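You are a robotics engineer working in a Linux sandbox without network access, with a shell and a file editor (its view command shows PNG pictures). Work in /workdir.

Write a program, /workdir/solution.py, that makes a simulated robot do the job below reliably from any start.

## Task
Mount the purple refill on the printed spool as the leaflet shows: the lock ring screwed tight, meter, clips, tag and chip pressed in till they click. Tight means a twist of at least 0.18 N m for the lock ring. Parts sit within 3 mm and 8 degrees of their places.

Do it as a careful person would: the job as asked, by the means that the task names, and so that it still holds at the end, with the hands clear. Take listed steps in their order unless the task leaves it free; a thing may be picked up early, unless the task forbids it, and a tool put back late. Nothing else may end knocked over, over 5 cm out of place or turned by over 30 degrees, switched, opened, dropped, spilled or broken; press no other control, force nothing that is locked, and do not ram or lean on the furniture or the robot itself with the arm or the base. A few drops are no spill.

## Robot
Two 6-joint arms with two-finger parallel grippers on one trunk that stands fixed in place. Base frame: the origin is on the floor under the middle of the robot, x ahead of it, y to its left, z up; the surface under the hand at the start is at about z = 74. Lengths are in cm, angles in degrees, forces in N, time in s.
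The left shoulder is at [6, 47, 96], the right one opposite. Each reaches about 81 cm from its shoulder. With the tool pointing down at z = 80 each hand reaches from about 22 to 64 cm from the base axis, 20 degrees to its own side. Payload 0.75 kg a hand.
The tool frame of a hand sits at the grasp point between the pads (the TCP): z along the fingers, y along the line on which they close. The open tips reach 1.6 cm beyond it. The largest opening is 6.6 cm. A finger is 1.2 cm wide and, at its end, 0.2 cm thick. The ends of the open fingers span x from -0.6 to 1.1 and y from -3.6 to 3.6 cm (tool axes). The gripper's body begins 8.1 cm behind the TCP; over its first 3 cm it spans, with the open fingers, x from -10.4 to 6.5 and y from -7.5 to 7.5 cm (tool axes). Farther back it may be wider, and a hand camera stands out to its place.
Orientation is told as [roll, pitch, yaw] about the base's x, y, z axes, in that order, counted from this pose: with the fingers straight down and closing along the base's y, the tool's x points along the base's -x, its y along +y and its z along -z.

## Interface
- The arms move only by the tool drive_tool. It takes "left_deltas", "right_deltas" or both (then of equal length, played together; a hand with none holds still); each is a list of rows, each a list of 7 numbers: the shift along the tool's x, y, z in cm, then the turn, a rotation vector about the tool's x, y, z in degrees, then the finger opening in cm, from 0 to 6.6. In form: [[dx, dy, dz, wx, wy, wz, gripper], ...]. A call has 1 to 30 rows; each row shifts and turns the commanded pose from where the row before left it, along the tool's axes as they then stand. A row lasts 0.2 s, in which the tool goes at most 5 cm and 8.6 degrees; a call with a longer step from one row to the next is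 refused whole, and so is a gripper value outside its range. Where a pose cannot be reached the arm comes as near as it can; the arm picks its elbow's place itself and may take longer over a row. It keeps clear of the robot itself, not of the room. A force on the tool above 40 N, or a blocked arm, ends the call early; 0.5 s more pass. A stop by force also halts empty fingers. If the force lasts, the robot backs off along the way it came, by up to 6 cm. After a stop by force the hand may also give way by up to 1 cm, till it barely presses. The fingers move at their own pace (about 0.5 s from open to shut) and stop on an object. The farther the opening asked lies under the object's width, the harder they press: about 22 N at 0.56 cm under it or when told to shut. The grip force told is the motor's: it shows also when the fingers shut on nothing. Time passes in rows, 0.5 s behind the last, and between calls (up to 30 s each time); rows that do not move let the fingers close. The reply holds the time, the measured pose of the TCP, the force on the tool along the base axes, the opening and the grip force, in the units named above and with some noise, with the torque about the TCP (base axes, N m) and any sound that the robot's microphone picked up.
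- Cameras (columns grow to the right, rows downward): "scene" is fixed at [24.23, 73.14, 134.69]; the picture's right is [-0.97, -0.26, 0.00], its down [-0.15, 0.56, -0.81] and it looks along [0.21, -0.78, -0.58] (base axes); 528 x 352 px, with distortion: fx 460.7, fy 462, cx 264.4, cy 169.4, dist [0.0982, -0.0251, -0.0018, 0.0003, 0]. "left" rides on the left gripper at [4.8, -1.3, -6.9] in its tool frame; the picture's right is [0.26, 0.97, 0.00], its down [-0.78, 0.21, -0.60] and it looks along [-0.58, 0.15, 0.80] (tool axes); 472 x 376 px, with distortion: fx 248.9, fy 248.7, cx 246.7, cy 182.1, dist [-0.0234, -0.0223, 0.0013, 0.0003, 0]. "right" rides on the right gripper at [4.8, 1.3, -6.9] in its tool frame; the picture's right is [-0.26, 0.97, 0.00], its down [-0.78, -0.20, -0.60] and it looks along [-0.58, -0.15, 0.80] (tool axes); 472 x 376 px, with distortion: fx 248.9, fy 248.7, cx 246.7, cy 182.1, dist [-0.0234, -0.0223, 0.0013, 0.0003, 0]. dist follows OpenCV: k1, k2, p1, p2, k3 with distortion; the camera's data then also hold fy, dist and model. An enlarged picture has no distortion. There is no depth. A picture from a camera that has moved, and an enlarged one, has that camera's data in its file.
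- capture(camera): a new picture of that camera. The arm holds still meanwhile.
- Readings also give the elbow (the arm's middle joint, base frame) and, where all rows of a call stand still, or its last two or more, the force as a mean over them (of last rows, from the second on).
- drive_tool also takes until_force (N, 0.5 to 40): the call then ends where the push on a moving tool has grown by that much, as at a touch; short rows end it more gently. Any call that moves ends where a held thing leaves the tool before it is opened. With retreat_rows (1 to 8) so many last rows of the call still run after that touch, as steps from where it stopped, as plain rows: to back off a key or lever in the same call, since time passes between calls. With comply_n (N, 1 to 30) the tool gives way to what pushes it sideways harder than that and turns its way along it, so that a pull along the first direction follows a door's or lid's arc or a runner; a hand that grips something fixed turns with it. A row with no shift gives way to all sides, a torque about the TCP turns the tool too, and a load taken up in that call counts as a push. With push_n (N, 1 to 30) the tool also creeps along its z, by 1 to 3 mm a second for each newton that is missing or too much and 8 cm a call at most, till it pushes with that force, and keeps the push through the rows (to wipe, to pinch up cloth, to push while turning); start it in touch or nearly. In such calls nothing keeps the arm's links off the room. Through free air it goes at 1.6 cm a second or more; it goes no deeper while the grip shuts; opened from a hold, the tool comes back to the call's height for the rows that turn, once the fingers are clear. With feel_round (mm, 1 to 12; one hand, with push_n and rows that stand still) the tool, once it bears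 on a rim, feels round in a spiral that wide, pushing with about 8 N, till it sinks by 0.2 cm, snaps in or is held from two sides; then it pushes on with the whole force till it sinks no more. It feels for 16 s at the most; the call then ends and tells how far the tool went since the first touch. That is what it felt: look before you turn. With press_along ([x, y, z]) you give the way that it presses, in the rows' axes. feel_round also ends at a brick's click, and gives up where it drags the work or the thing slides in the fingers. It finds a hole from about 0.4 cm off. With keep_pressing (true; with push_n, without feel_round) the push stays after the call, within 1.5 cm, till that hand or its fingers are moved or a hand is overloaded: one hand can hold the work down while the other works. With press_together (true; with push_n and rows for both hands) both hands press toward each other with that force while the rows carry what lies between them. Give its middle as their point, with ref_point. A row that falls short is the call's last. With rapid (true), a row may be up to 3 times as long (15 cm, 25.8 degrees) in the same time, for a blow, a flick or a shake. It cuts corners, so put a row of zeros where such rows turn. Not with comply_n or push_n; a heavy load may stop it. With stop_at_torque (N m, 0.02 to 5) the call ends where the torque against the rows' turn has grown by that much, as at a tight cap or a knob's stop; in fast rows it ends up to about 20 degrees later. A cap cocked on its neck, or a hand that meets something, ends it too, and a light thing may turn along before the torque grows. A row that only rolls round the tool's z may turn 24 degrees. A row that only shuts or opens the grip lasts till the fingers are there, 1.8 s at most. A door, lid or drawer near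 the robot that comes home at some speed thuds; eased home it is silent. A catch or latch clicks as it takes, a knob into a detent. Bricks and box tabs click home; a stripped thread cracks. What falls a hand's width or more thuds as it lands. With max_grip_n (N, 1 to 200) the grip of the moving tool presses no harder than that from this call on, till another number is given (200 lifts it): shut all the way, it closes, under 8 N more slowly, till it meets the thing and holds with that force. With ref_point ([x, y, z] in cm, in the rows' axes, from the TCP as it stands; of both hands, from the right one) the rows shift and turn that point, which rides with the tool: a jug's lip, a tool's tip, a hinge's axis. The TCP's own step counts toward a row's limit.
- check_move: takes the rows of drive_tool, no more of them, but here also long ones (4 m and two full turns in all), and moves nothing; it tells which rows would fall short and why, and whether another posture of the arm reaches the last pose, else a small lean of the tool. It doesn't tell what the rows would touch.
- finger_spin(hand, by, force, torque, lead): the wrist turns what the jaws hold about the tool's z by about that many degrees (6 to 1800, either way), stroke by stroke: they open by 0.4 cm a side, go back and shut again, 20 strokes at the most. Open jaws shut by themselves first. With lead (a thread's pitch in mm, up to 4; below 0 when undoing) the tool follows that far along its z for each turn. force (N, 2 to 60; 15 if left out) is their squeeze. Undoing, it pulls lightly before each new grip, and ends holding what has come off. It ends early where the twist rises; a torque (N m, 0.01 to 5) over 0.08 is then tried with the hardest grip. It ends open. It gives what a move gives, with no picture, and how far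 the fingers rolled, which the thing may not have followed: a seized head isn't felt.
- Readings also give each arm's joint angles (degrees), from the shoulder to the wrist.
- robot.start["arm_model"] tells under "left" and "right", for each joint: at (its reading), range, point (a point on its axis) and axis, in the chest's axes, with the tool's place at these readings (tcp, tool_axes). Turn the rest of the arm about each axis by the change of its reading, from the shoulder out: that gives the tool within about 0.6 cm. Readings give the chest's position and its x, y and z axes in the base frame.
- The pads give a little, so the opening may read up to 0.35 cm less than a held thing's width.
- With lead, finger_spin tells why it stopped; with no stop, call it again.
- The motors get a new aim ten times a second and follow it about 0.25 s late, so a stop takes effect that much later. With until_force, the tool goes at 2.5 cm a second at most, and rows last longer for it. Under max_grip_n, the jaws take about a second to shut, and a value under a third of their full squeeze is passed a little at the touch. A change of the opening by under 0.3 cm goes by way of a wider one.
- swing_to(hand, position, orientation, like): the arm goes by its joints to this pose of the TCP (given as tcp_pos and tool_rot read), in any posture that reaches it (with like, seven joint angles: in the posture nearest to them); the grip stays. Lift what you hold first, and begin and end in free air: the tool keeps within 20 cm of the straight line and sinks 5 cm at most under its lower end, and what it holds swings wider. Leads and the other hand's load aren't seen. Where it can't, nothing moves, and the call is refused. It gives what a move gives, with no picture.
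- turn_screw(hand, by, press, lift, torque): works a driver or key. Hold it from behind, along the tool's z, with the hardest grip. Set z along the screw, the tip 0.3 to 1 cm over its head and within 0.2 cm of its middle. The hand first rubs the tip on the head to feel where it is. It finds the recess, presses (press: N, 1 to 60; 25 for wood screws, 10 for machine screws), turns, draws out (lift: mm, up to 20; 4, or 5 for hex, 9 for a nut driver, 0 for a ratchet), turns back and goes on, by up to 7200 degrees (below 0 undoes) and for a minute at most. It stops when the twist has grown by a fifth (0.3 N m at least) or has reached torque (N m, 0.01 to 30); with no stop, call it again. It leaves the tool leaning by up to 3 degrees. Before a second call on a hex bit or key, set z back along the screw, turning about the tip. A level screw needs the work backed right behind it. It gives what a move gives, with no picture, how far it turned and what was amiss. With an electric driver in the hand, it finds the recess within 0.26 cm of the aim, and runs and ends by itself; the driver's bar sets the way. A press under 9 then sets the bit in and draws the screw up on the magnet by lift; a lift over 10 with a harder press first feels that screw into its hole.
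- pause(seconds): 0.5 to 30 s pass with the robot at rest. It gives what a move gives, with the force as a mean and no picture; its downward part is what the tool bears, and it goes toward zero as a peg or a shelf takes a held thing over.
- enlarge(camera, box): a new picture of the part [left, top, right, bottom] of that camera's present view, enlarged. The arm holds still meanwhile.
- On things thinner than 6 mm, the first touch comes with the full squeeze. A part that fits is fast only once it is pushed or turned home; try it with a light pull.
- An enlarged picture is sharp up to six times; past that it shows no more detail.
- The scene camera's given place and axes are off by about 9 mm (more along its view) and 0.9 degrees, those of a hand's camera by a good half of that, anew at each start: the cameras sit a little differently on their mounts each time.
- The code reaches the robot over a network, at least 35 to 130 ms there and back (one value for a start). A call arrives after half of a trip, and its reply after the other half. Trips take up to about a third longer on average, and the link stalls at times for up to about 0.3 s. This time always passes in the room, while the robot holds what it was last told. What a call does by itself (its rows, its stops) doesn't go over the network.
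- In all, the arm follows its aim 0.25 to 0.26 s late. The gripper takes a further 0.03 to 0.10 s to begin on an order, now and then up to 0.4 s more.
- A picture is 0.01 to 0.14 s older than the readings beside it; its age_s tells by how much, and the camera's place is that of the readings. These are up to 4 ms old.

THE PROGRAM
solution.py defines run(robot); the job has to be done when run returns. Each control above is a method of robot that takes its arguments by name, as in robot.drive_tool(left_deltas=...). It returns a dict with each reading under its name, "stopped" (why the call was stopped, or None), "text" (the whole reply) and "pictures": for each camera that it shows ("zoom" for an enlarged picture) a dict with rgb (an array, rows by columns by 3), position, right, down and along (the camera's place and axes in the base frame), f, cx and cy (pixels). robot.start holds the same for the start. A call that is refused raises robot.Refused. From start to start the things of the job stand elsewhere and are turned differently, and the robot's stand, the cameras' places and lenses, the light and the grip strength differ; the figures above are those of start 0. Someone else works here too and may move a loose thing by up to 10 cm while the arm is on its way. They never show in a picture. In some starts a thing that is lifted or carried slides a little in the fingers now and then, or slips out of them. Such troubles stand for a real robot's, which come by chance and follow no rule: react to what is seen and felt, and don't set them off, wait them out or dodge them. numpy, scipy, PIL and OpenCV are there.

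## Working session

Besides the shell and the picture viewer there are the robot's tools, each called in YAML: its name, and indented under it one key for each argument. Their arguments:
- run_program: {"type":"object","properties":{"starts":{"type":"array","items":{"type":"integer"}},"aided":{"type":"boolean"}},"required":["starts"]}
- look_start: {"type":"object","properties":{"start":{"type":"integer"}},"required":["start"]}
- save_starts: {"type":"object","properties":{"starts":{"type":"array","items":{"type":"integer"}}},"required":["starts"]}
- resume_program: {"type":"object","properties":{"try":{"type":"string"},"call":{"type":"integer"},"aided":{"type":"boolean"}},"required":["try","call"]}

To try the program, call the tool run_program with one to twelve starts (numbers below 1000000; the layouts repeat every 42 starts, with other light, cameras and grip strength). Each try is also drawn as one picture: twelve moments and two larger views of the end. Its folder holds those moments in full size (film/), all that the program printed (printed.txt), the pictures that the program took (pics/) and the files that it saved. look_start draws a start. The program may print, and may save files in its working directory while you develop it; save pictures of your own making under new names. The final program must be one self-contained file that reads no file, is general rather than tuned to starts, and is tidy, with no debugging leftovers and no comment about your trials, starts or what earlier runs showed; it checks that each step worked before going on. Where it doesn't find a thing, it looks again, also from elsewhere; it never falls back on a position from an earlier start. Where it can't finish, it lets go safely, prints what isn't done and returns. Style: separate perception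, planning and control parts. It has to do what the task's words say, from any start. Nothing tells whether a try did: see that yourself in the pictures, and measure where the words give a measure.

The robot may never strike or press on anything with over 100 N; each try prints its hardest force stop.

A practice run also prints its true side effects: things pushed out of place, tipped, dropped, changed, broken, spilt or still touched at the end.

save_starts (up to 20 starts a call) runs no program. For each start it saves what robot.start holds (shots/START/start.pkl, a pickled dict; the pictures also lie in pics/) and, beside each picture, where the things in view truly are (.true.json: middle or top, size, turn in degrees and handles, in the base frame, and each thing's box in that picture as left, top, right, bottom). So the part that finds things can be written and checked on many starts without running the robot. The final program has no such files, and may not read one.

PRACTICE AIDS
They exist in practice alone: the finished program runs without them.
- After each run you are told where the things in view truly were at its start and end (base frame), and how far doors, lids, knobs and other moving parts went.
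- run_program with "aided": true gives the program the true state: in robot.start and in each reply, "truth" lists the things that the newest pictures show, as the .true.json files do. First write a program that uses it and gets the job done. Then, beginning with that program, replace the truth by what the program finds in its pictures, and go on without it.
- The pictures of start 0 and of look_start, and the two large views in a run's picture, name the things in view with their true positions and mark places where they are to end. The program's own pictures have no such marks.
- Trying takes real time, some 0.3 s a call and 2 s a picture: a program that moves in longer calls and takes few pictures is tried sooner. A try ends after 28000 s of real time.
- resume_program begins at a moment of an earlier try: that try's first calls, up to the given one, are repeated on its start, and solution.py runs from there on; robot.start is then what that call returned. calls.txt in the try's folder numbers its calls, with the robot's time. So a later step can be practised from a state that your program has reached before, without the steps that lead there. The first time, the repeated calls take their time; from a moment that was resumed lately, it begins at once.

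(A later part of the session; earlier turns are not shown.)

```bash
cd /workdir; ls; ls src dev runs; wc -l src/*.py dev/*.py; cat src/10_geometry.py src/15_constants.py
```

```text
dev
pics
runs
shots
solution.py
src
start0
dev:
build.sh
c1.py
c2.py
c3.py
dev.py
e1.py
e2.py
e3.py
e4.py
e5.py
explib.py
f1.py
f2.py
f3.py
f4.py
f5.py
k1.py
k2.py
lib.py
m1.py
m2.py
m3.py
m4.py
m5.py
m6.py
m7.py
mk.sh
mont.py
n1.py
p1.py
s1.py
vis0.py
x1.py

runs:
002_start0
003_start3
004_start2
005_start2
006_start2
007_start10
007_start2
007_start7
008_start3
008_start7
009_start14
009_start6
010_start10
010_start16
011_start10
011_start16

src:
10_geometry.py
15_constants.py
20_edges.py
25_models.py
30_calibration.py
40_planning.py
50_arm.py
  157 src/10_geometry.py
   17 src/15_constants.py
  239 src/20_edges.py
  109 src/25_models.py
   60 src/30_calibration.py
  184 src/40_planning.py
  112 src/50_arm.py
   39 dev/c1.py
   30 dev/c2.py
   13 dev/c3.py
   73 dev/dev.py
   20 dev/e1.py
   31 dev/e2.py
   37 dev/e3.py
   19 dev/e4.py
   40 dev/e5.py
   81 dev/explib.py
   12 dev/f1.py
   11 dev/f2.py
    9 dev/f3.py
    8 dev/f4.py
   12 dev/f5.py
   21 dev/k1.py
   13 dev/k2.py
   23 dev/lib.py
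   24 dev/m1.py
   34 dev/m2.py
   27 dev/m3.py
   22 dev/m4.py
   30 dev/m5.py
   14 dev/m6.py
   14 dev/m7.py
   14 dev/mont.py
   28 dev/n1.py
   17 dev/p1.py
   60 dev/s1.py
  132 dev/vis0.py
   28 dev/x1.py
 1814 total
from dataclasses import dataclass
from typing import Callable

import cv2
import numpy as np

HANDS = ("left", "right")


# ======================================================================
# Geometry. Lengths are in cm, poses are 4 x 4 matrices, angles in degrees
# except for joint angles and rotation vectors, which are in radians.
# ======================================================================

def pose(axes=np.eye(3), origin=(0, 0, 0)):
    matrix = np.eye(4)
    matrix[:3, :3], matrix[:3, 3] = axes, origin
    return matrix


def rotation(vector):
    return cv2.Rodrigues(np.asarray(vector, float))[0]


def rotation_vector(axes):
    return cv2.Rodrigues(np.ascontiguousarray(axes[:3, :3]))[0].ravel()


def turn(axis, angle):
    return pose(rotation(np.eye(3)["xyz".index(axis)] * np.radians(angle)))


def shift(x=0, y=0, z=0):
    return pose(origin=(x, y, z))


def upright(x, y, z, yaw=0):
    return shift(x, y, z) @ turn("z", yaw)


def inverse(matrix):
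    return pose(matrix[:3, :3].T, -matrix[:3, :3].T @ matrix[:3, 3])


def from_twist(twist):
    return pose(rotation(twist[3:]), twist[:3])


def to_twist(matrix):
    return np.r_[matrix[:3, 3], rotation_vector(matrix)]


def difference(a, b):
    """Shift and rotation vector from pose b to pose a, along the base axes."""
    return np.r_[a[:3, 3] - b[:3, 3], rotation_vector(a[:3, :3] @ b[:3, :3].T)]


def displaced(matrix, step):
    return pose(rotation(step[3:]) @ matrix[:3, :3], matrix[:3, 3] + step[:3])


def apply(matrix, points):
    return np.asarray(points, float) @ matrix[:3, :3].T + matrix[:3, 3]


def orthonormal(axes):
    left, _, right = np.linalg.svd(axes)
    return left @ right


def wrap(angle, period=360):
    return (angle + period / 2) % period - period / 2


def yaw_of(matrix):
    return np.degrees(np.arctan2(matrix[1, 0] - matrix[0, 1], matrix[0, 0] + matrix[1, 1]))


def lean_of(matrix):
    return np.degrees(np.arccos(np.clip(matrix[2, 2], -1, 1)))


def gap(a, b):
    """Distance between two poses, seen from above."""
    return np.hypot(*(a[:2, 3] - b[:2, 3]))


def tool_down(heading, tilt=0):
    """The tool pointing down, its camera looking along the heading and its fingers tilted that way."""
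    return turn("z", heading) @ turn("y", 180 - tilt)


class Chain:
    """Kinematics of one arm."""

    JOINTS = [0, 1, 3, 4, 5, 6]
    WRIST = 20.0
    STIFFNESS = np.array([43, 265, 227, 10, 37, 10])
    LEVER = np.array([1, 1, 1, WRIST, WRIST, WRIST])

    def __init__(self, start, hand):
        model = start["arm_model"][hand]
        chest = pose(orthonormal(np.transpose(start["chest axes"])), start["chest position"])
        self.rest = np.radians(model["at"])[self.JOINTS]
        self.limits = np.radians(model["range"])[self.JOINTS].T
        self.points = apply(chest, model["point"])[self.JOINTS]
        axes = np.array(model["axis"])[self.JOINTS] @ chest[:3, :3].T
        self.axes = axes / np.linalg.norm(axes, axis=1)[:, None]
        self.rest_tool = chest @ pose(orthonormal(np.transpose(model["tool_axes"])), model["tcp"])
        self.shoulder = self.points[1]

    def forward(self, joints, with_jacobian=False):
        frame, points, axes = np.eye(4), [], []
        for axis, point, angle in zip(self.axes, self.points, joints - self.rest):
            points.append(apply(frame, point))
            axes.append(frame[:3, :3] @ axis)
            turned = rotation(axis * angle)
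            frame = frame @ pose(turned, point - turned @ point)
        tool = frame @ self.rest_tool
        if not with_jacobian:
            return tool
        return tool, np.c_[np.cross(axes, tool[:3, 3] - np.array(points)), axes].T

    def solve(self, tool, seed):
        """The joint angles near the seed that give this tool pose, whether within their limits or not."""
        joints = np.array(seed, float)
        for _ in range(30):
            now, jacobian = self.forward(joints, True)
            error, jacobian = difference(tool, now) * self.LEVER, jacobian * self.LEVER[:, None]
            if np.abs(error).max() < 1e-3:
                break
            step = np.linalg.solve(jacobian.T @ jacobian + 0.05 * np.eye(6), jacobian.T @ error)
            joints += step * min(1, 0.4 / np.abs(step).max())
        return joints

    def path(self, first, last, count, start=None, end=None):
        """Tool poses along a straight line between two postures, turning as the joints do."""
        path = np.array([self.forward(joints) for joints in np.linspace(first, last, count + 1)])
        start, end = path[0] if start is None else start, path[-1] if end is None else end
        path[:, :3, 3] = np.linspace(start[:3, 3], end[:3, 3], count + 1)
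        return path

    def give(self, joints, force):
        """How far the soft joints give under this force on the tool (N along the base axes)."""
        return self.forward(joints, True)[1][:3].T @ force / 100 / self.STIFFNESS

    def to_wrist(self, tool):
        return apply(tool, [0, 0, -self.WRIST]) - self.shoulder

    def posture(self, tool):
        """The joint angles of the elbow-up posture for a tool that points roughly down."""
        side, wrist = np.sign(self.axes[0, 2]), self.to_wrist(tool)
        waist = side * np.arctan2(wrist[1], wrist[0])
        heading = np.arctan2(-tool[0, 1], tool[1, 1])
        joints = self.solve(tool, [waist, 0.5, 1.3, 0, 1.3, waist - side * heading])
        joints[5] = wrap(joints[5], 2 * np.pi)
        return joints


# ======================================================================
# The hand and the parts, measured in their own frames. A part's origin is
# the middle of its foot; the spool's x axis points through key and slot.
# ======================================================================

WIDE_OPEN = 6.6
TIP = np.array([0.2, 0.0, 1.6])
FINGER_FACES = np.array([[0, -1, 0, 0.03], [0, 0, 1, 1.66], [1, 0, 0.25, 1.17], [-1, 0, 0.36, 0.95], [0, 1, 0.45, 0.95]])
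EDGE_STRENGTH = 3.0

PLATE_RADIUS, PLATE_HEIGHT = 6.97, 0.35
HUB_HEIGHT, SHOULDER_HEIGHT = 7.1, 4.6

FULL_SPAN = 60.58
TRUNK_FRONT = 14.0
```

```bash
cd /workdir; cat src/20_edges.py src/25_models.py
```

```text
# ======================================================================
# Perception: pictures, and fitting a part's edges to them.
# An edge is an array of rows (point, tangent) in the part's frame; its
# colour channel is brighter on the left of the tangent.
# ======================================================================

def pale(rgb):
    return rgb.min(-1)


def green(rgb):
    return rgb[..., 1] - (rgb[..., 0] + rgb[..., 2]) / 2


def not_green(rgb):
    return -green(rgb)


def warm(rgb):
    return rgb[..., 0] - rgb[..., 2]


def violet(rgb):
    return rgb[..., 2] - rgb[..., 1]


def dark(rgb):
    return -rgb[..., 1]


class Picture:
    """An undistorted picture; a hand's picture knows its arm, whose calibration places the camera."""

    def __init__(self, data, arm=None):
        self.rgb = data["rgb"].astype(np.float32)
        self.focal, self.centre = data["f"], np.array([data["cx"], data["cy"]])
        self.size = np.array(self.rgb.shape[1::-1])
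        self.told = camera_pose(data)
        self.arm, self.channels = arm, {}
        self.fingers, self.in_the_way = (-1, 1) if arm else (), []
        if arm:
            self.joints = arm.chain.solve(self.told @ inverse(arm.told_mount), arm.joints)
            self.opening = arm.opening

    @property
    def camera(self):
        return self.arm.true_tool(self.joints) @ self.arm.mount if self.arm else self.told

    def channel(self, colour):
        if colour not in self.channels:
            self.channels[colour] = cv2.GaussianBlur(colour(self.rgb), (0, 0), 0.8)
        return self.channels[colour]

    def pixels(self, points):
        """Where points given in the camera's frame show."""
        return points[..., :2] / np.maximum(points[..., 2:], 0.1) * self.focal + self.centre

    def project(self, points):
        return self.pixels(apply(inverse(self.camera), points))

    def ground(self, pixels, height):
        """Where the rays through these pixels meet a level plane."""
        camera, flat = self.camera, (np.asarray(pixels, float) - self.centre) / self.focal
        rays = np.concatenate([flat, np.ones_like(flat[..., :1])], -1) @ camera[:3, :3].T
        return camera[:3, 3] + rays * (height - camera[2, 3]) / np.minimum(rays[..., 2:], -1e-3)

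    def holds(self, pixels, margin=3):
        return ((pixels >= margin) & (pixels < self.size - margin)).all(-1)

    def hides(self, points):
        """Which points, given in the camera's frame, lie behind the fingers or a thing in the way."""
        hidden = np.zeros(len(points), bool)
        for side in self.fingers:
            frame = shift(y=-side * self.opening / 2) @ self.arm.mount
            hidden |= behind_faces(frame[:3, 3], apply(frame, points), FINGER_FACES * [1, side, 1, 1])
        for frame, body in self.in_the_way:
            hidden |= behind_body(frame[:3, 3], apply(frame, points), body, 0.06)
        return hidden

    def behind(self, things):
        """This picture, with these things taken to hide what lies behind them."""
        self.in_the_way = [(inverse(thing.place) @ self.camera, thing.part.body) for thing in things]
        return self


def camera_pose(data):
    return pose(orthonormal(np.transpose([data["right"], data["down"], data["along"]])), data["position"])


def behind_faces(eye, points, faces):
    """Which lines of sight pass through the convex body whose faces are rows (normal, offset)."""
    at_eye, at_points = faces[:, :3] @ eye - faces[:, 3], points @ faces[:, :3].T - faces[:, 3]
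    share = at_eye / (at_eye - at_points + 1e-9)
    enters = np.where(at_points < at_eye, share, 0).max(1)
    leaves = np.where(at_points > at_eye, share, 1).min(1)
    return np.maximum(enters, 0) < np.minimum(leaves, 1)


def behind_body(eye, points, body, margin):
    """Which lines of sight pass through a body made of tubes (inner radius, outer radius, foot, top)."""
    hidden, sight = np.zeros(len(points), bool), eye - points
    nearest = -(points[:, :2] * sight[:, :2]).sum(1) / ((sight[:, :2] ** 2).sum(1) + 1e-9)
    for inner, outer, foot, top in body:
        enters, leaves = np.sort(np.clip(([[foot - margin], [top + margin]] - points[:, 2]) / sight[:, 2], 0, 1), 0)
        radii = [np.hypot(*(points + share[:, None] * sight)[:, :2].T)
                 for share in (enters, leaves, np.clip(nearest, enters, leaves))]
        hidden |= (leaves > enters) & (radii[2] < outer + margin) & (np.maximum(*radii[:2]) > inner - margin)
    return hidden


def line(start, end, count=8):
    start, end = np.array(start, float), np.array(end, float)
    share = np.linspace(0.12, 0.88, count)[:, None]
    return np.c_[start + share * (end - start), np.tile((end - start) / np.linalg.norm(end - start), (count, 1))]


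def arc(radius, z, start=0, end=360, count=60):
    angle = np.radians(start + (np.arange(count) + 0.5) * (end - start) / count)
    cos, sin, level = np.cos(angle), np.sin(angle), np.zeros(count)
    return np.c_[radius * cos, radius * sin, level + z, -sin, cos, level]


def rectangle(half_x, half_y, z, count=8):
    corners = [(half_x * i, half_y * j, z) for i, j in ((-1, -1), (1, -1), (1, 1), (-1, 1))]
    return np.concatenate([line(corners[k - 1], corners[k], count) for k in range(4)])


def flipped(edge):
    return edge * [1, 1, 1, -1, -1, -1]


def placed(frame, edge):
    return np.c_[apply(frame, edge[:, :3]), edge[:, 3:] @ frame[:3, :3].T]


def facing(edge, eye):
    """Where the wall under a level edge faces the eye."""
    return (eye[0] - edge[:, 0]) * edge[:, 4] - (eye[1] - edge[:, 1]) * edge[:, 3] > 0


def edges_in_view(picture, shape, seen):
    """For a shape at the pose `seen` in the camera's frame: channel, points, pixels and normals of its edges."""
    eye = inverse(seen)[:3, 3]
    for colour, edge in shape.edges(eye):
        points = apply(seen, edge[:, :3])
        pixels = picture.pixels(points)
        along = picture.pixels(points + 0.01 * edge[:, 3:] @ seen[:3, :3].T) - pixels
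        normals = np.c_[along[:, 1], -along[:, 0]] / (np.linalg.norm(along, axis=1)[:, None] + 1e-12)
        keep = picture.holds(pixels) & ~picture.hides(points) & ~behind_body(eye, edge[:, :3], shape.body, -0.08)
        if keep.any():
            yield colour, edge[keep, :3], pixels[keep], normals[keep]


def find_edges(image, pixels, normals, reach):
    """How far along each normal the image steps up most, and by how much."""
    offsets = np.arange(-reach - 1.5, reach + 1.51, 0.5)
    profile = 0
    for side in (-2, 0, 2):
        grid = pixels[:, None] + offsets[:, None] * normals[:, None] + side * normals[:, None, ::-1] * [1, -1]
        profile = profile + cv2.remap(image, grid.astype(np.float32), None, cv2.INTER_LINEAR,
                                      borderMode=cv2.BORDER_REPLICATE) / 3
    slope, offsets = profile[:, 2:] - profile[:, :-2], offsets[1:-1]
    best = np.argmax((slope * np.exp(-0.5 * (offsets / reach) ** 2))[:, 1:-1], 1) + 1
    before, peak, after = (slope[np.arange(len(best)), best + k] for k in (-1, 0, 1))
    fine = 0.25 * np.clip((before - after) / (before - 2 * peak + after - 1e-9), -1, 1)
    return offsets[best] + fine, np.where((peak >= before) & (peak >= after), peak, 0)


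def refine(pictures, shape, guess, spread, reaches=(0.3, 0.15, 0.08, 0.05, 0.05)):
    """Fit a part's pose to its edges, looking as far as `reaches` for each.

    `spread` is the trust in the guess: cm along and degrees about the part's axes.
    Returns the pose and the share of its edges that the pictures bear out.
    """
    stiffness = 1 / np.r_[spread[:3], np.radians(spread[3:])] ** 2
    cameras = [inverse(picture.camera) for picture in pictures]
    estimate, support = guess, 0.0
    for reach in reaches:
        rows, misses, scales, total = [], [], [], 0
        for picture, camera in zip(pictures, cameras):
            seen = camera @ estimate
            for colour, points, pixels, normals in edges_in_view(picture, shape, seen):
                inside = apply(seen, points)
                span = max(2.0, reach * picture.focal / inside[:, 2].mean())
                miss, strength = find_edges(picture.channel(colour), pixels, normals, span)
                pull = np.c_[normals, -(normals * inside[:, :2]).sum(1) / inside[:, 2]] @ seen[:3, :3]
                pull *= picture.focal / inside[:, 2:]
                found = strength > EDGE_STRENGTH
                rows.append(np.c_[pull, np.cross(points, pull)][found])
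                misses.append(miss[found])
                scales.append(np.full(found.sum(), max(0.5, span / 5)))
                total += len(points)
        if total < 8:
            return guess, 0.0
        rows, misses, scales = map(np.concatenate, (rows, misses, scales))
        drift, step = to_twist(inverse(guess) @ estimate), np.zeros(6)
        for _ in range(6):
            weights = 0.1 / (scales ** 2 + (misses - rows @ step) ** 2)
            step = np.linalg.solve(rows.T * weights @ rows + np.diag(stiffness),
                                   rows.T * weights @ misses - stiffness * drift)
        estimate = estimate @ from_twist(step)
        support = (np.abs(misses - rows @ step) < 2.5 * scales).sum() / total
    return estimate, support


def search(picture, shape, guess, reach, yaws=(0,), scales=(1,)):
    """The pose within `reach` across the view whose edges lie best on the picture's, and its score."""
    camera = picture.camera
    start = inverse(camera) @ guess
    cell = max(2.0, reach * picture.focal / start[2, 3] / 22)
    half = int(reach * picture.focal / start[2, 3] / cell) + 1
    windows, best = {}, (guess, -1.0)
    for yaw in yaws:
        for scale in scales:
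            seen = pose(start[:3, :3], start[:3, 3] * scale) @ turn("z", yaw)
            score, count = 0, 0
            for colour, _, pixels, normals in edges_in_view(picture, shape, seen):
                if colour not in windows:
                    windows[colour] = slope_windows(picture.channel(colour), cell, half)
                column, row = np.round((pixels + 0.5) / cell - 0.5).astype(int).T
                score = score + np.einsum("ncij,nc->ij", windows[colour][row, column], normals.astype(np.float32))
                count += len(pixels)
            if count > 8 and score.max() / count > best[1]:
                row, column = np.unravel_index(score.argmax(), score.shape)
                seen[:2, 3] += np.array([column - half, row - half]) * cell * seen[2, 3] / picture.focal
                best = camera @ seen, score.max() / count
    return best


def slope_windows(image, cell, half):
    """For each cell of the shrunk image, the directions of the slope in the cells around it."""
    small = cv2.resize(cv2.GaussianBlur(image, (0, 0), 0.7 * cell), None, fx=1 / cell, fy=1 / cell,
                       interpolation=cv2.INTER_AREA)
    slopes = np.dstack(np.gradient(small)[::-1])
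    slopes /= np.sqrt((slopes ** 2).sum(2, keepdims=True) + (1.5 * EDGE_STRENGTH) ** 2)
    slopes = np.pad(slopes, ((half, half + 1), (half, half + 1), (0, 0)))
    return np.lib.stride_tricks.sliding_window_view(slopes, (2 * half + 1, 2 * half + 1), (0, 1))


# ======================================================================
# Perception: the parts' shapes.
# ======================================================================

@dataclass(frozen=True, eq=False)
class Grip:
    """Where the fingertips take a part: at these headings, this far above its foot and beside its axis."""
    headings: tuple
    width: float
    height: float
    offset: float = 0.0


@dataclass(frozen=True, eq=False)
class Part:
    name: str
    edges: Callable          # the eye's place -> [(colour channel, edge)]
    body: tuple = ()         # tubes: (inner radius, outer radius, foot, top)
    symmetry: float = 360    # the turn after which it looks the same; 0 if it is round
    grips: tuple = ()

    @property
    def radius(self):
        return max(tube[1] for tube in self.body)

    @property
    def height(self):
        return max(tube[3] for tube in self.body)


def plate_edges():
    z, edges = PLATE_HEIGHT, [arc(PLATE_RADIUS, PLATE_HEIGHT, count=90)]
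    for start, end in ((-22, 22), (38, 72), (108, 142), (158, 202), (218, 245), (295, 322)):
        edges += [flipped(arc(5.57, z, start, end, 8)), arc(3.39, z, start + 5, end - 5, 5)]
    for angle, half in ((30, 0.6), (90, 1.1), (150, 0.6), (210, 0.6), (270, 1.8), (330, 0.6)):
        sides = np.r_[line([3.45, -half, z], [5.2, -half, z]), line([5.2, half, z], [3.45, half, z])]
        edges.append(placed(turn("z", angle), sides))
    return np.concatenate(edges)


def neck_edges():
    z = HUB_HEIGHT
    slot = np.r_[line([1.88, 0.54, z], [2.12, 0.54, z], 5), line([2.12, -0.54, z], [1.88, -0.54, z], 5)]
    return np.r_[arc(2.17, z, 17, 343, 44), flipped(arc(1.99, z, 18, 342, 44)), slot]


def lobed_edge(z, count=96):
    edge = arc(1, z, count=count)
    angle = 12 * np.arctan2(edge[:, 1], edge[:, 0])[:, None]
    outward, along = edge[:, :3] * [1, 1, 0], edge[:, 3:]
    return np.c_[outward * (2.88 + 0.082 * np.cos(angle)) + [0, 0, z], along - 0.34 * np.sin(angle) * outward]


def fixed_edges(*edges):
    return lambda eye: edges


def block_edges(top_colour, side_colour, half_x, half_y, top, foot=0.0):
    upper, lower = rectangle(half_x, half_y, top, 12), rectangle(half_x, half_y, foot)
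    return lambda eye: [(top_colour, upper), (side_colour, lower[facing(lower, eye)])]


def meter_edges(eye):
    rim = arc(2.23, 1.64)
    return [(pale, rectangle(1.3, 0.7, 1.73, 14)), (not_green, rim[~facing(rim, eye)])]


def fingertips(opening):
    """The inner edges of both fingertips, about the middle between them."""
    y = opening / 2
    edge = np.r_[line([-1.2, -y - 0.19, -2], [-0.5, -y, 0], 20), line([-0.5, -y, 0], [0.5, -y, 0], 20)]
    return Part("fingers", fixed_edges((dark, np.r_[edge, flipped(edge * [1, -1, 1, 1, -1, 1])])))


ANY_WAY, ALONG, ACROSS = tuple(range(0, 360, 15)), (0, 180), (90, 270)
PLATE_BODY = (0, PLATE_RADIUS, 0, PLATE_HEIGHT)

HUB = Part("hub", fixed_edges((pale, np.r_[plate_edges(), neck_edges()])),
           (PLATE_BODY, (1.9, 2.53, 0, SHOULDER_HEIGHT), (2.0, 2.2, 0, HUB_HEIGHT)), 360,
           (Grip(tuple(h for h in ANY_WAY if abs(wrap(h - 90, 180)) > 35), 4.45, 5.2),))
NECK = Part("neck", fixed_edges((pale, neck_edges())), HUB.body)
COIL = Part("coil", fixed_edges((violet, arc(5.79, 4.13, count=90)), (warm, np.r_[arc(3.0, 4.13), flipped(arc(2.69, 4.13))])),
            ((2.7, 5.8, 0, 4.2),), 0, (Grip(ANY_WAY, 3.1, 2.7, 4.25), Grip(ANY_WAY, 3.1, 2.7, -4.25)))
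FLANGE = Part("flange", fixed_edges((pale, np.r_[plate_edges(), arc(2.87, 1.09, 15, 345), flipped(arc(2.345, 1.09, 15, 345))])),
              ((2.35, PLATE_RADIUS, 0, PLATE_HEIGHT), (2.35, 2.87, 0, 1.15)), 360, (Grip(ANY_WAY, 5.75, 0.5),))
RING = Part("ring", fixed_edges((warm, np.r_[lobed_edge(1.17), flipped(arc(2.31, 1.12))])),
            ((2.3, 2.85, 0, 1.2),), 30, (Grip(tuple(range(0, 360, 30)), 5.9, 0.3),))
POD = Part("pod", fixed_edges((pale, np.r_[arc(1.85, 5.57), arc(1.85, 0.1)])),
           ((0, 1.85, 0, 5.7),), 0, (Grip(ANY_WAY, 3.7, 4.6),))
METER = Part("meter", meter_edges, ((0, 2.25, 0, 1.7),), 180, (Grip(ANY_WAY, 4.5, 1.0),))
CLIP = Part("clip", block_edges(green, green, 0.595, 0.99, 1.27), ((0, 1.1, 0, 1.3),), 180,
            (Grip(ALONG, 2.0, 0.4), Grip(ACROSS, 1.2, 0.4)))
TAG = Part("tag", block_edges(pale, not_green, 1.3, 0.7, 1.2), ((0, 1.4, 0, 1.2),), 180,
           (Grip(ALONG, 1.4, 0.55), Grip(ACROSS, 2.6, 0.55)))
CHIP = Part("chip", block_edges(violet, violet, 0.7, 0.7, 1.2, 0.06), ((0, 0.9, 0, 1.2),), 90,
            (Grip(ALONG + ACROSS, 1.4, 0.55),))


@dataclass(eq=False)
class Thing:
    """A part where it was last seen."""
    part: Part
    place: np.ndarray

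    @property
    def middle(self):
        return apply(self.place, [0, 0, self.part.height / 2])
```

```bash
cd /workdir; cat src/30_calibration.py src/40_planning.py
```

```text
# ======================================================================
# Perception: calibrating joints and hand cameras from what the cameras see.
# ======================================================================

def fit_mount(arm, picture):
    """Where the camera sits on the hand, from a picture of the fingertips, and how well that fits."""
    picture.fingers, shape = (), fingertips(picture.opening)
    tips, _ = search(picture, shape, arm.true_tool(picture.joints) @ shift(*TIP), 1.2, scales=np.arange(0.84, 1.17, 0.02))
    tips, support = refine([picture], shape, tips, [0.3, 0.3, 0.3, 0.3, 0.3, 0.6], (0.15, 0.08, 0.04, 0.03, 0.03))
    return shift(*TIP) @ inverse(tips) @ picture.camera, support


class Calibration:
    """Joint offsets and camera mounts under which all sightings of the level plates agree."""

    ARM_SPREAD = np.r_[np.radians([1, 1, 1, 2.5, 2.5, 2.5]), [0.08] * 3, [0.6] * 3, np.radians([0.5] * 3)]
    SIGHTING_SPREAD = np.r_[0.04, 0.04, 0.04, np.radians([0.2, 0.2, 0.12])]
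    MOUNT_SPREAD = np.r_[0.01, 0.01, 0.02, np.radians([0.5, 0.5, 0.2])]

    def __init__(self, arms):
        self.arms, self.table = arms, 74.0
        self.sightings, self.mounts, self.landmarks = [], [], {}

    def add_mount(self, arm, mount):
        self.mounts.append((arm, mount))

    def add_sighting(self, picture, landmark, place):
        self.sightings.append((picture.arm, picture.joints, landmark, inverse(picture.camera) @ place))
        self.landmarks.setdefault(landmark, np.r_[place[:2, 3], yaw_of(place)])

    def place_of(self, landmark):
        x, y, yaw = self.landmarks[landmark]
        return upright(x, y, self.table, yaw)

    def solve(self):
        values = np.concatenate([arm.corrections for arm in self.arms] + [[self.table], *self.landmarks.values()])
        for tolerance in (np.inf, np.inf, 6, 4, 3):
            misfit = self._misfit(values)
            slopes = np.transpose([self._misfit(values + 1e-4 * unit) - misfit for unit in np.eye(len(values))]) / 1e-4
            weights = 1 / np.sqrt(1 + (misfit / tolerance) ** 2)
            values = values - np.linalg.lstsq(slopes * weights[:, None], misfit * weights, rcond=None)[0]
        self._misfit(values)

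    def _misfit(self, values):
        misfit = []
        for arm in self.arms:
            arm.correct(values[:15])
            misfit.append(values[:15] / self.ARM_SPREAD)
            values = values[15:]
        self.table = values[0]
        self.landmarks = dict(zip(self.landmarks, values[1:].reshape(-1, 3)))
        misfit.append([(self.table - 74.0) / 0.1])
        for arm, mount in self.mounts:
            misfit.append(to_twist(shift(*-TIP) @ arm.mount @ inverse(mount) @ shift(*TIP)) / self.MOUNT_SPREAD)
        for arm, joints, landmark, seen in self.sightings:
            place = arm.true_tool(joints) @ arm.mount @ seen
            misfit.append(difference(place, self.place_of(landmark)) / self.SIGHTING_SPREAD)
        return np.concatenate(misfit)


# ======================================================================
# Planning: which hand takes a part how, where it is set down, and on what way.
# ======================================================================

def hand_points(opening, camera):
    """Points on the outside of the hand, in the tool's frame: (fingers, body and camera)."""
    fingers = [[x, side * (opening / 2 + y), TIP[2] - back]
               for back in (0, 0.8, 1.6, 2.5, 3.5, 5, 7) for side in (-1, 1)
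               for x, y in ((-0.3 - 0.35 * back, 0.1 * back), (0.7 + 0.23 * back, 0.15 + 0.36 * back),
                            (-0.3 - 0.1 * back, 0.15 + 0.36 * back), (0.7 + 0.23 * back, 0))]
    body = [[x, y, -8.1] for x in np.linspace(-10.4, 6.5, 7) for y in np.linspace(-7.5, 7.5, 6)]
    body += [[x, y, z] for x in (-10.4, 6.5) for y in (-7.5, 0, 7.5) for z in (-11, -16)]
    lens = apply(camera, [[x, y, z] for x in (-2, 0, 2) for y in (-2, 2) for z in (0, -2.3)])
    return np.array(fingers), np.r_[body, lens]


def moved_points(poses, points):
    return np.einsum("nij,mj->nmi", poses[:, :3, :3], points) + poses[:, None, :3, 3]


def strain(arm, tools):
    """How awkward these tool poses are for the arm: 0 for easy, infinite for out of reach."""
    wrist = tools[:, :3, 3] - Chain.WRIST * tools[:, :3, 2] - arm.chain.shoulder
    span = np.linalg.norm(wrist, axis=1)
    azimuth = np.arctan2(wrist[:, 1], wrist[:, 0])
    slope = np.arcsin(wrist[:, 2] / span) - np.arccos(np.clip(span / FULL_SPAN, 0, 1))
    forearm = np.c_[np.cos(slope) * np.cos(azimuth), np.cos(slope) * np.sin(azimuth), np.sin(slope)]
    hinge = np.cross(forearm, tools[:, :3, 2])
    hinge /= np.linalg.norm(hinge, axis=1)[:, None]
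    bend = np.degrees(np.arccos((forearm * tools[:, :3, 2]).sum(1)))
    roll = np.degrees(np.arccos(np.clip((hinge * tools[:, :3, 1]).sum(1), -1, 1)))
    level = hinge[:, 1] * np.cos(azimuth) - hinge[:, 0] * np.sin(azimuth)
    possible = (span < FULL_SPAN - 1.6) & (span > 22) & (bend > 25) & (bend < 116) & (roll < 163) & (level > 0.3)
    return np.where(possible, (np.maximum(span - 52, 0) / 4) ** 2 + (roll / 150) ** 4, np.inf)


class Layout:
    """What is known of the table: the parts, the free mat and the leaflet."""

    def __init__(self):
        self.table, self.things = 74.0, []
        self.mat = None
        self.leaflet = None

    def clearance(self, points, without=()):
        """The distance from each point to the nearest part, the leaflet or the robot's trunk."""
        distance = np.minimum(points[..., 0] - TRUNK_FRONT, self.leaflet[3] - points @ self.leaflet[:3])
        for thing in self.things:
            if thing not in without:
                local = apply(inverse(thing.place), points)
                radius = np.hypot(local[..., 0], local[..., 1])
                for _, outer, _, top in thing.part.body:
                    distance = np.minimum(distance, np.maximum(radius - outer, local[..., 2] - top))
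        return distance

    def crowding(self, arm, tools, opening, held=None):
        """How near the hand comes to things at these poses: 0 for well clear, infinite for touching."""
        fingers, body = (moved_points(tools, points) for points in hand_points(opening, arm.mount))
        room = np.minimum(self.clearance(body).min(1), body[..., 2].min(1) - self.table) - 0.5
        room = np.minimum(room, 4 * self.clearance(fingers, [held]).min(1))
        return np.where(room > 0.2, (np.maximum(2 - room, 0)) ** 2, np.inf)

    def free_spots(self, radius, without):
        """Spots on the mat with this much room around them, and how much room there is to spare."""
        spots, room = self.mat
        for thing in self.things:
            if thing not in without:
                room = np.minimum(room, np.hypot(*(spots - thing.place[:2, 3]).T) - thing.part.radius)
        return spots[room > radius], room[room > radius] - radius


def opening_for(grip):
    return min(grip.width + 1.3, WIDE_OPEN)


def grasp_pose(part, grip, heading, tilt):
    """The tool's pose in the part's frame; a tilted finger keeps its lower corner at the grip's height."""
    forward = min(part.height - grip.height, 1.2) / 2 * np.tan(np.radians(tilt))
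    tips = shift(forward, grip.offset, grip.height + 0.5 * abs(np.sin(np.radians(tilt))))
    return turn("z", heading) @ tips @ tool_down(0, tilt) @ shift(*-TIP)


@dataclass
class Transfer:
    """One hand's way of taking a thing and bringing it to a place."""
    arm: "Arm"
    grip: Grip
    grasp: np.ndarray
    goal: np.ndarray
    final: bool = True


class Planner:
    """Weighs all grasps of one thing, for both hands."""

    TILTS = (0, 10, -10, 18, -18, 26, -26, 33, -33, 40)
    RELAY_COST = 5.0

    def __init__(self, layout, arms, thing):
        self.layout, self.arms, self.thing = layout, arms, thing
        part = thing.part
        choices = [(grip, heading, tilt) for grip in part.grips for heading in grip.headings for tilt in self.TILTS]
        self.grips = [grip for grip, _, _ in choices]
        self.tilts = np.array([tilt for _, _, tilt in choices])
        self.grasps = np.array([grasp_pose(part, *choice) for choice in choices])
        self.picking = {arm: self.cost(arm, thing.place) + (self.tilts / 18) ** 2 + (self.tilts < 0) * 0.3 for arm in arms}

    def reaching(self, arm, place):
        tools = place @ self.grasps
        return np.maximum(strain(arm, tools), 0.5 * strain(arm, shift(z=7) @ tools))

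    def cost(self, arm, place):
        cost = self.reaching(arm, place)
        for grip in self.thing.part.grips:
            chosen = np.isfinite(cost) & [other is grip for other in self.grips]
            if chosen.any():
                cost[chosen] += self.layout.crowding(arm, place @ self.grasps[chosen], opening_for(grip), self.thing)
        return cost

    def placing(self, arm, goals, steepest):
        """For each grasp the cost of the easiest of these goals, and which that is."""
        costs = np.array([self.cost(arm, goal) for goal in goals])
        return np.where(np.abs(self.tilts) <= steepest, costs.min(0) + (self.tilts / 18) ** 2, np.inf), costs.argmin(0)

    def plan(self, goals, steepest):
        """The next transfer toward one of the goals: straight there, or to a spot where it is taken anew."""
        placing = {arm: self.placing(arm, goals, steepest) for arm in self.arms}
        best, least = None, np.inf
        for arm, (cost, which) in placing.items():
            cost = cost + self.picking[arm]
            if cost.min() < least:
                k, least = cost.argmin(), cost.min()
                best = Transfer(arm, self.grips[k], self.grasps[k], goals[which[k]])
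        if least > self.RELAY_COST:
            relay, cost = self.relay({arm: cost for arm, (cost, _) in placing.items()})
            if cost + self.RELAY_COST < least:
                return relay
        return best

    def relay(self, placing):
        """The best transfer to a free spot from which a hand can go on at these costs, and the cost of both."""
        spots, room = self.layout.free_spots(self.thing.part.radius + 1.2, [self.thing])
        places = [(upright(*spot, self.layout.table, yaw), np.maximum(2.5 - spare, 0))
                  for spot, spare in zip(spots, room) if not (spot % 3).any()
                  for yaw in range(0, int(self.thing.part.symmetry) or 1, 45)]

        def both_legs(place, weigh):
            costs = {arm: weigh(arm, place) for arm in self.arms}
            first = min(((self.picking[arm] + costs[arm], arm) for arm in self.arms), key=lambda leg: leg[0].min())
            second = min((placing[arm] + costs[arm] + (self.tilts / 18) ** 2).min() for arm in self.arms)
            k = first[0].argmin()
            return Transfer(first[1], self.grips[k], self.grasps[k], place, False), first[0][k] + second

        places.sort(key=lambda entry: both_legs(entry[0], self.reaching)[1] + entry[1])
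        options = [(*both_legs(place, self.cost), narrow) for place, narrow in places[:60]]
        return min(((relay, cost + narrow) for relay, cost, narrow in options), key=lambda o: o[1], default=(None, np.inf))


def way(layout, arm, goal, held=None):
    """Tool poses that lead to the goal with hand and load clear of things: up, across and down."""
    start = arm.tool
    fingers, body = hand_points(arm.grip, arm.mount)
    points = np.r_[fingers, body]
    if held:
        part = held.part
        rim = np.r_[arc(part.radius, 0, count=16)[:, :3], arc(part.radius / 2, 0, count=8)[:, :3], [[0, 0, 0]]]
        points = np.r_[points, apply(inverse(start) @ held.place, rim)]
    best, most = None, -np.inf
    for back in (0, 5, 10):
        for rise in np.arange(0, 15, 1.5):
            level = min(start[2, 3], goal[2, 3]) + rise
            ends = [shift(z=max(level - end[2, 3], 0)) @ end for end in (start, goal)]
            if back:
                ends = [ends[0], *(shift(x=-back * (end[0, 3] > 45)) @ end for end in ends), ends[1]]
            path = np.concatenate([arm.between(a, b, 9) for a, b in zip(ends, ends[1:])])
            swept = moved_points(path, points)
            room = min(layout.clearance(swept, [held]).min(), swept[..., 2].min() - layout.table)
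            if room > most:
                best, most = ends, room
            if room > 1.4:
                return [*ends, goal]
    return [*best, goal]
```

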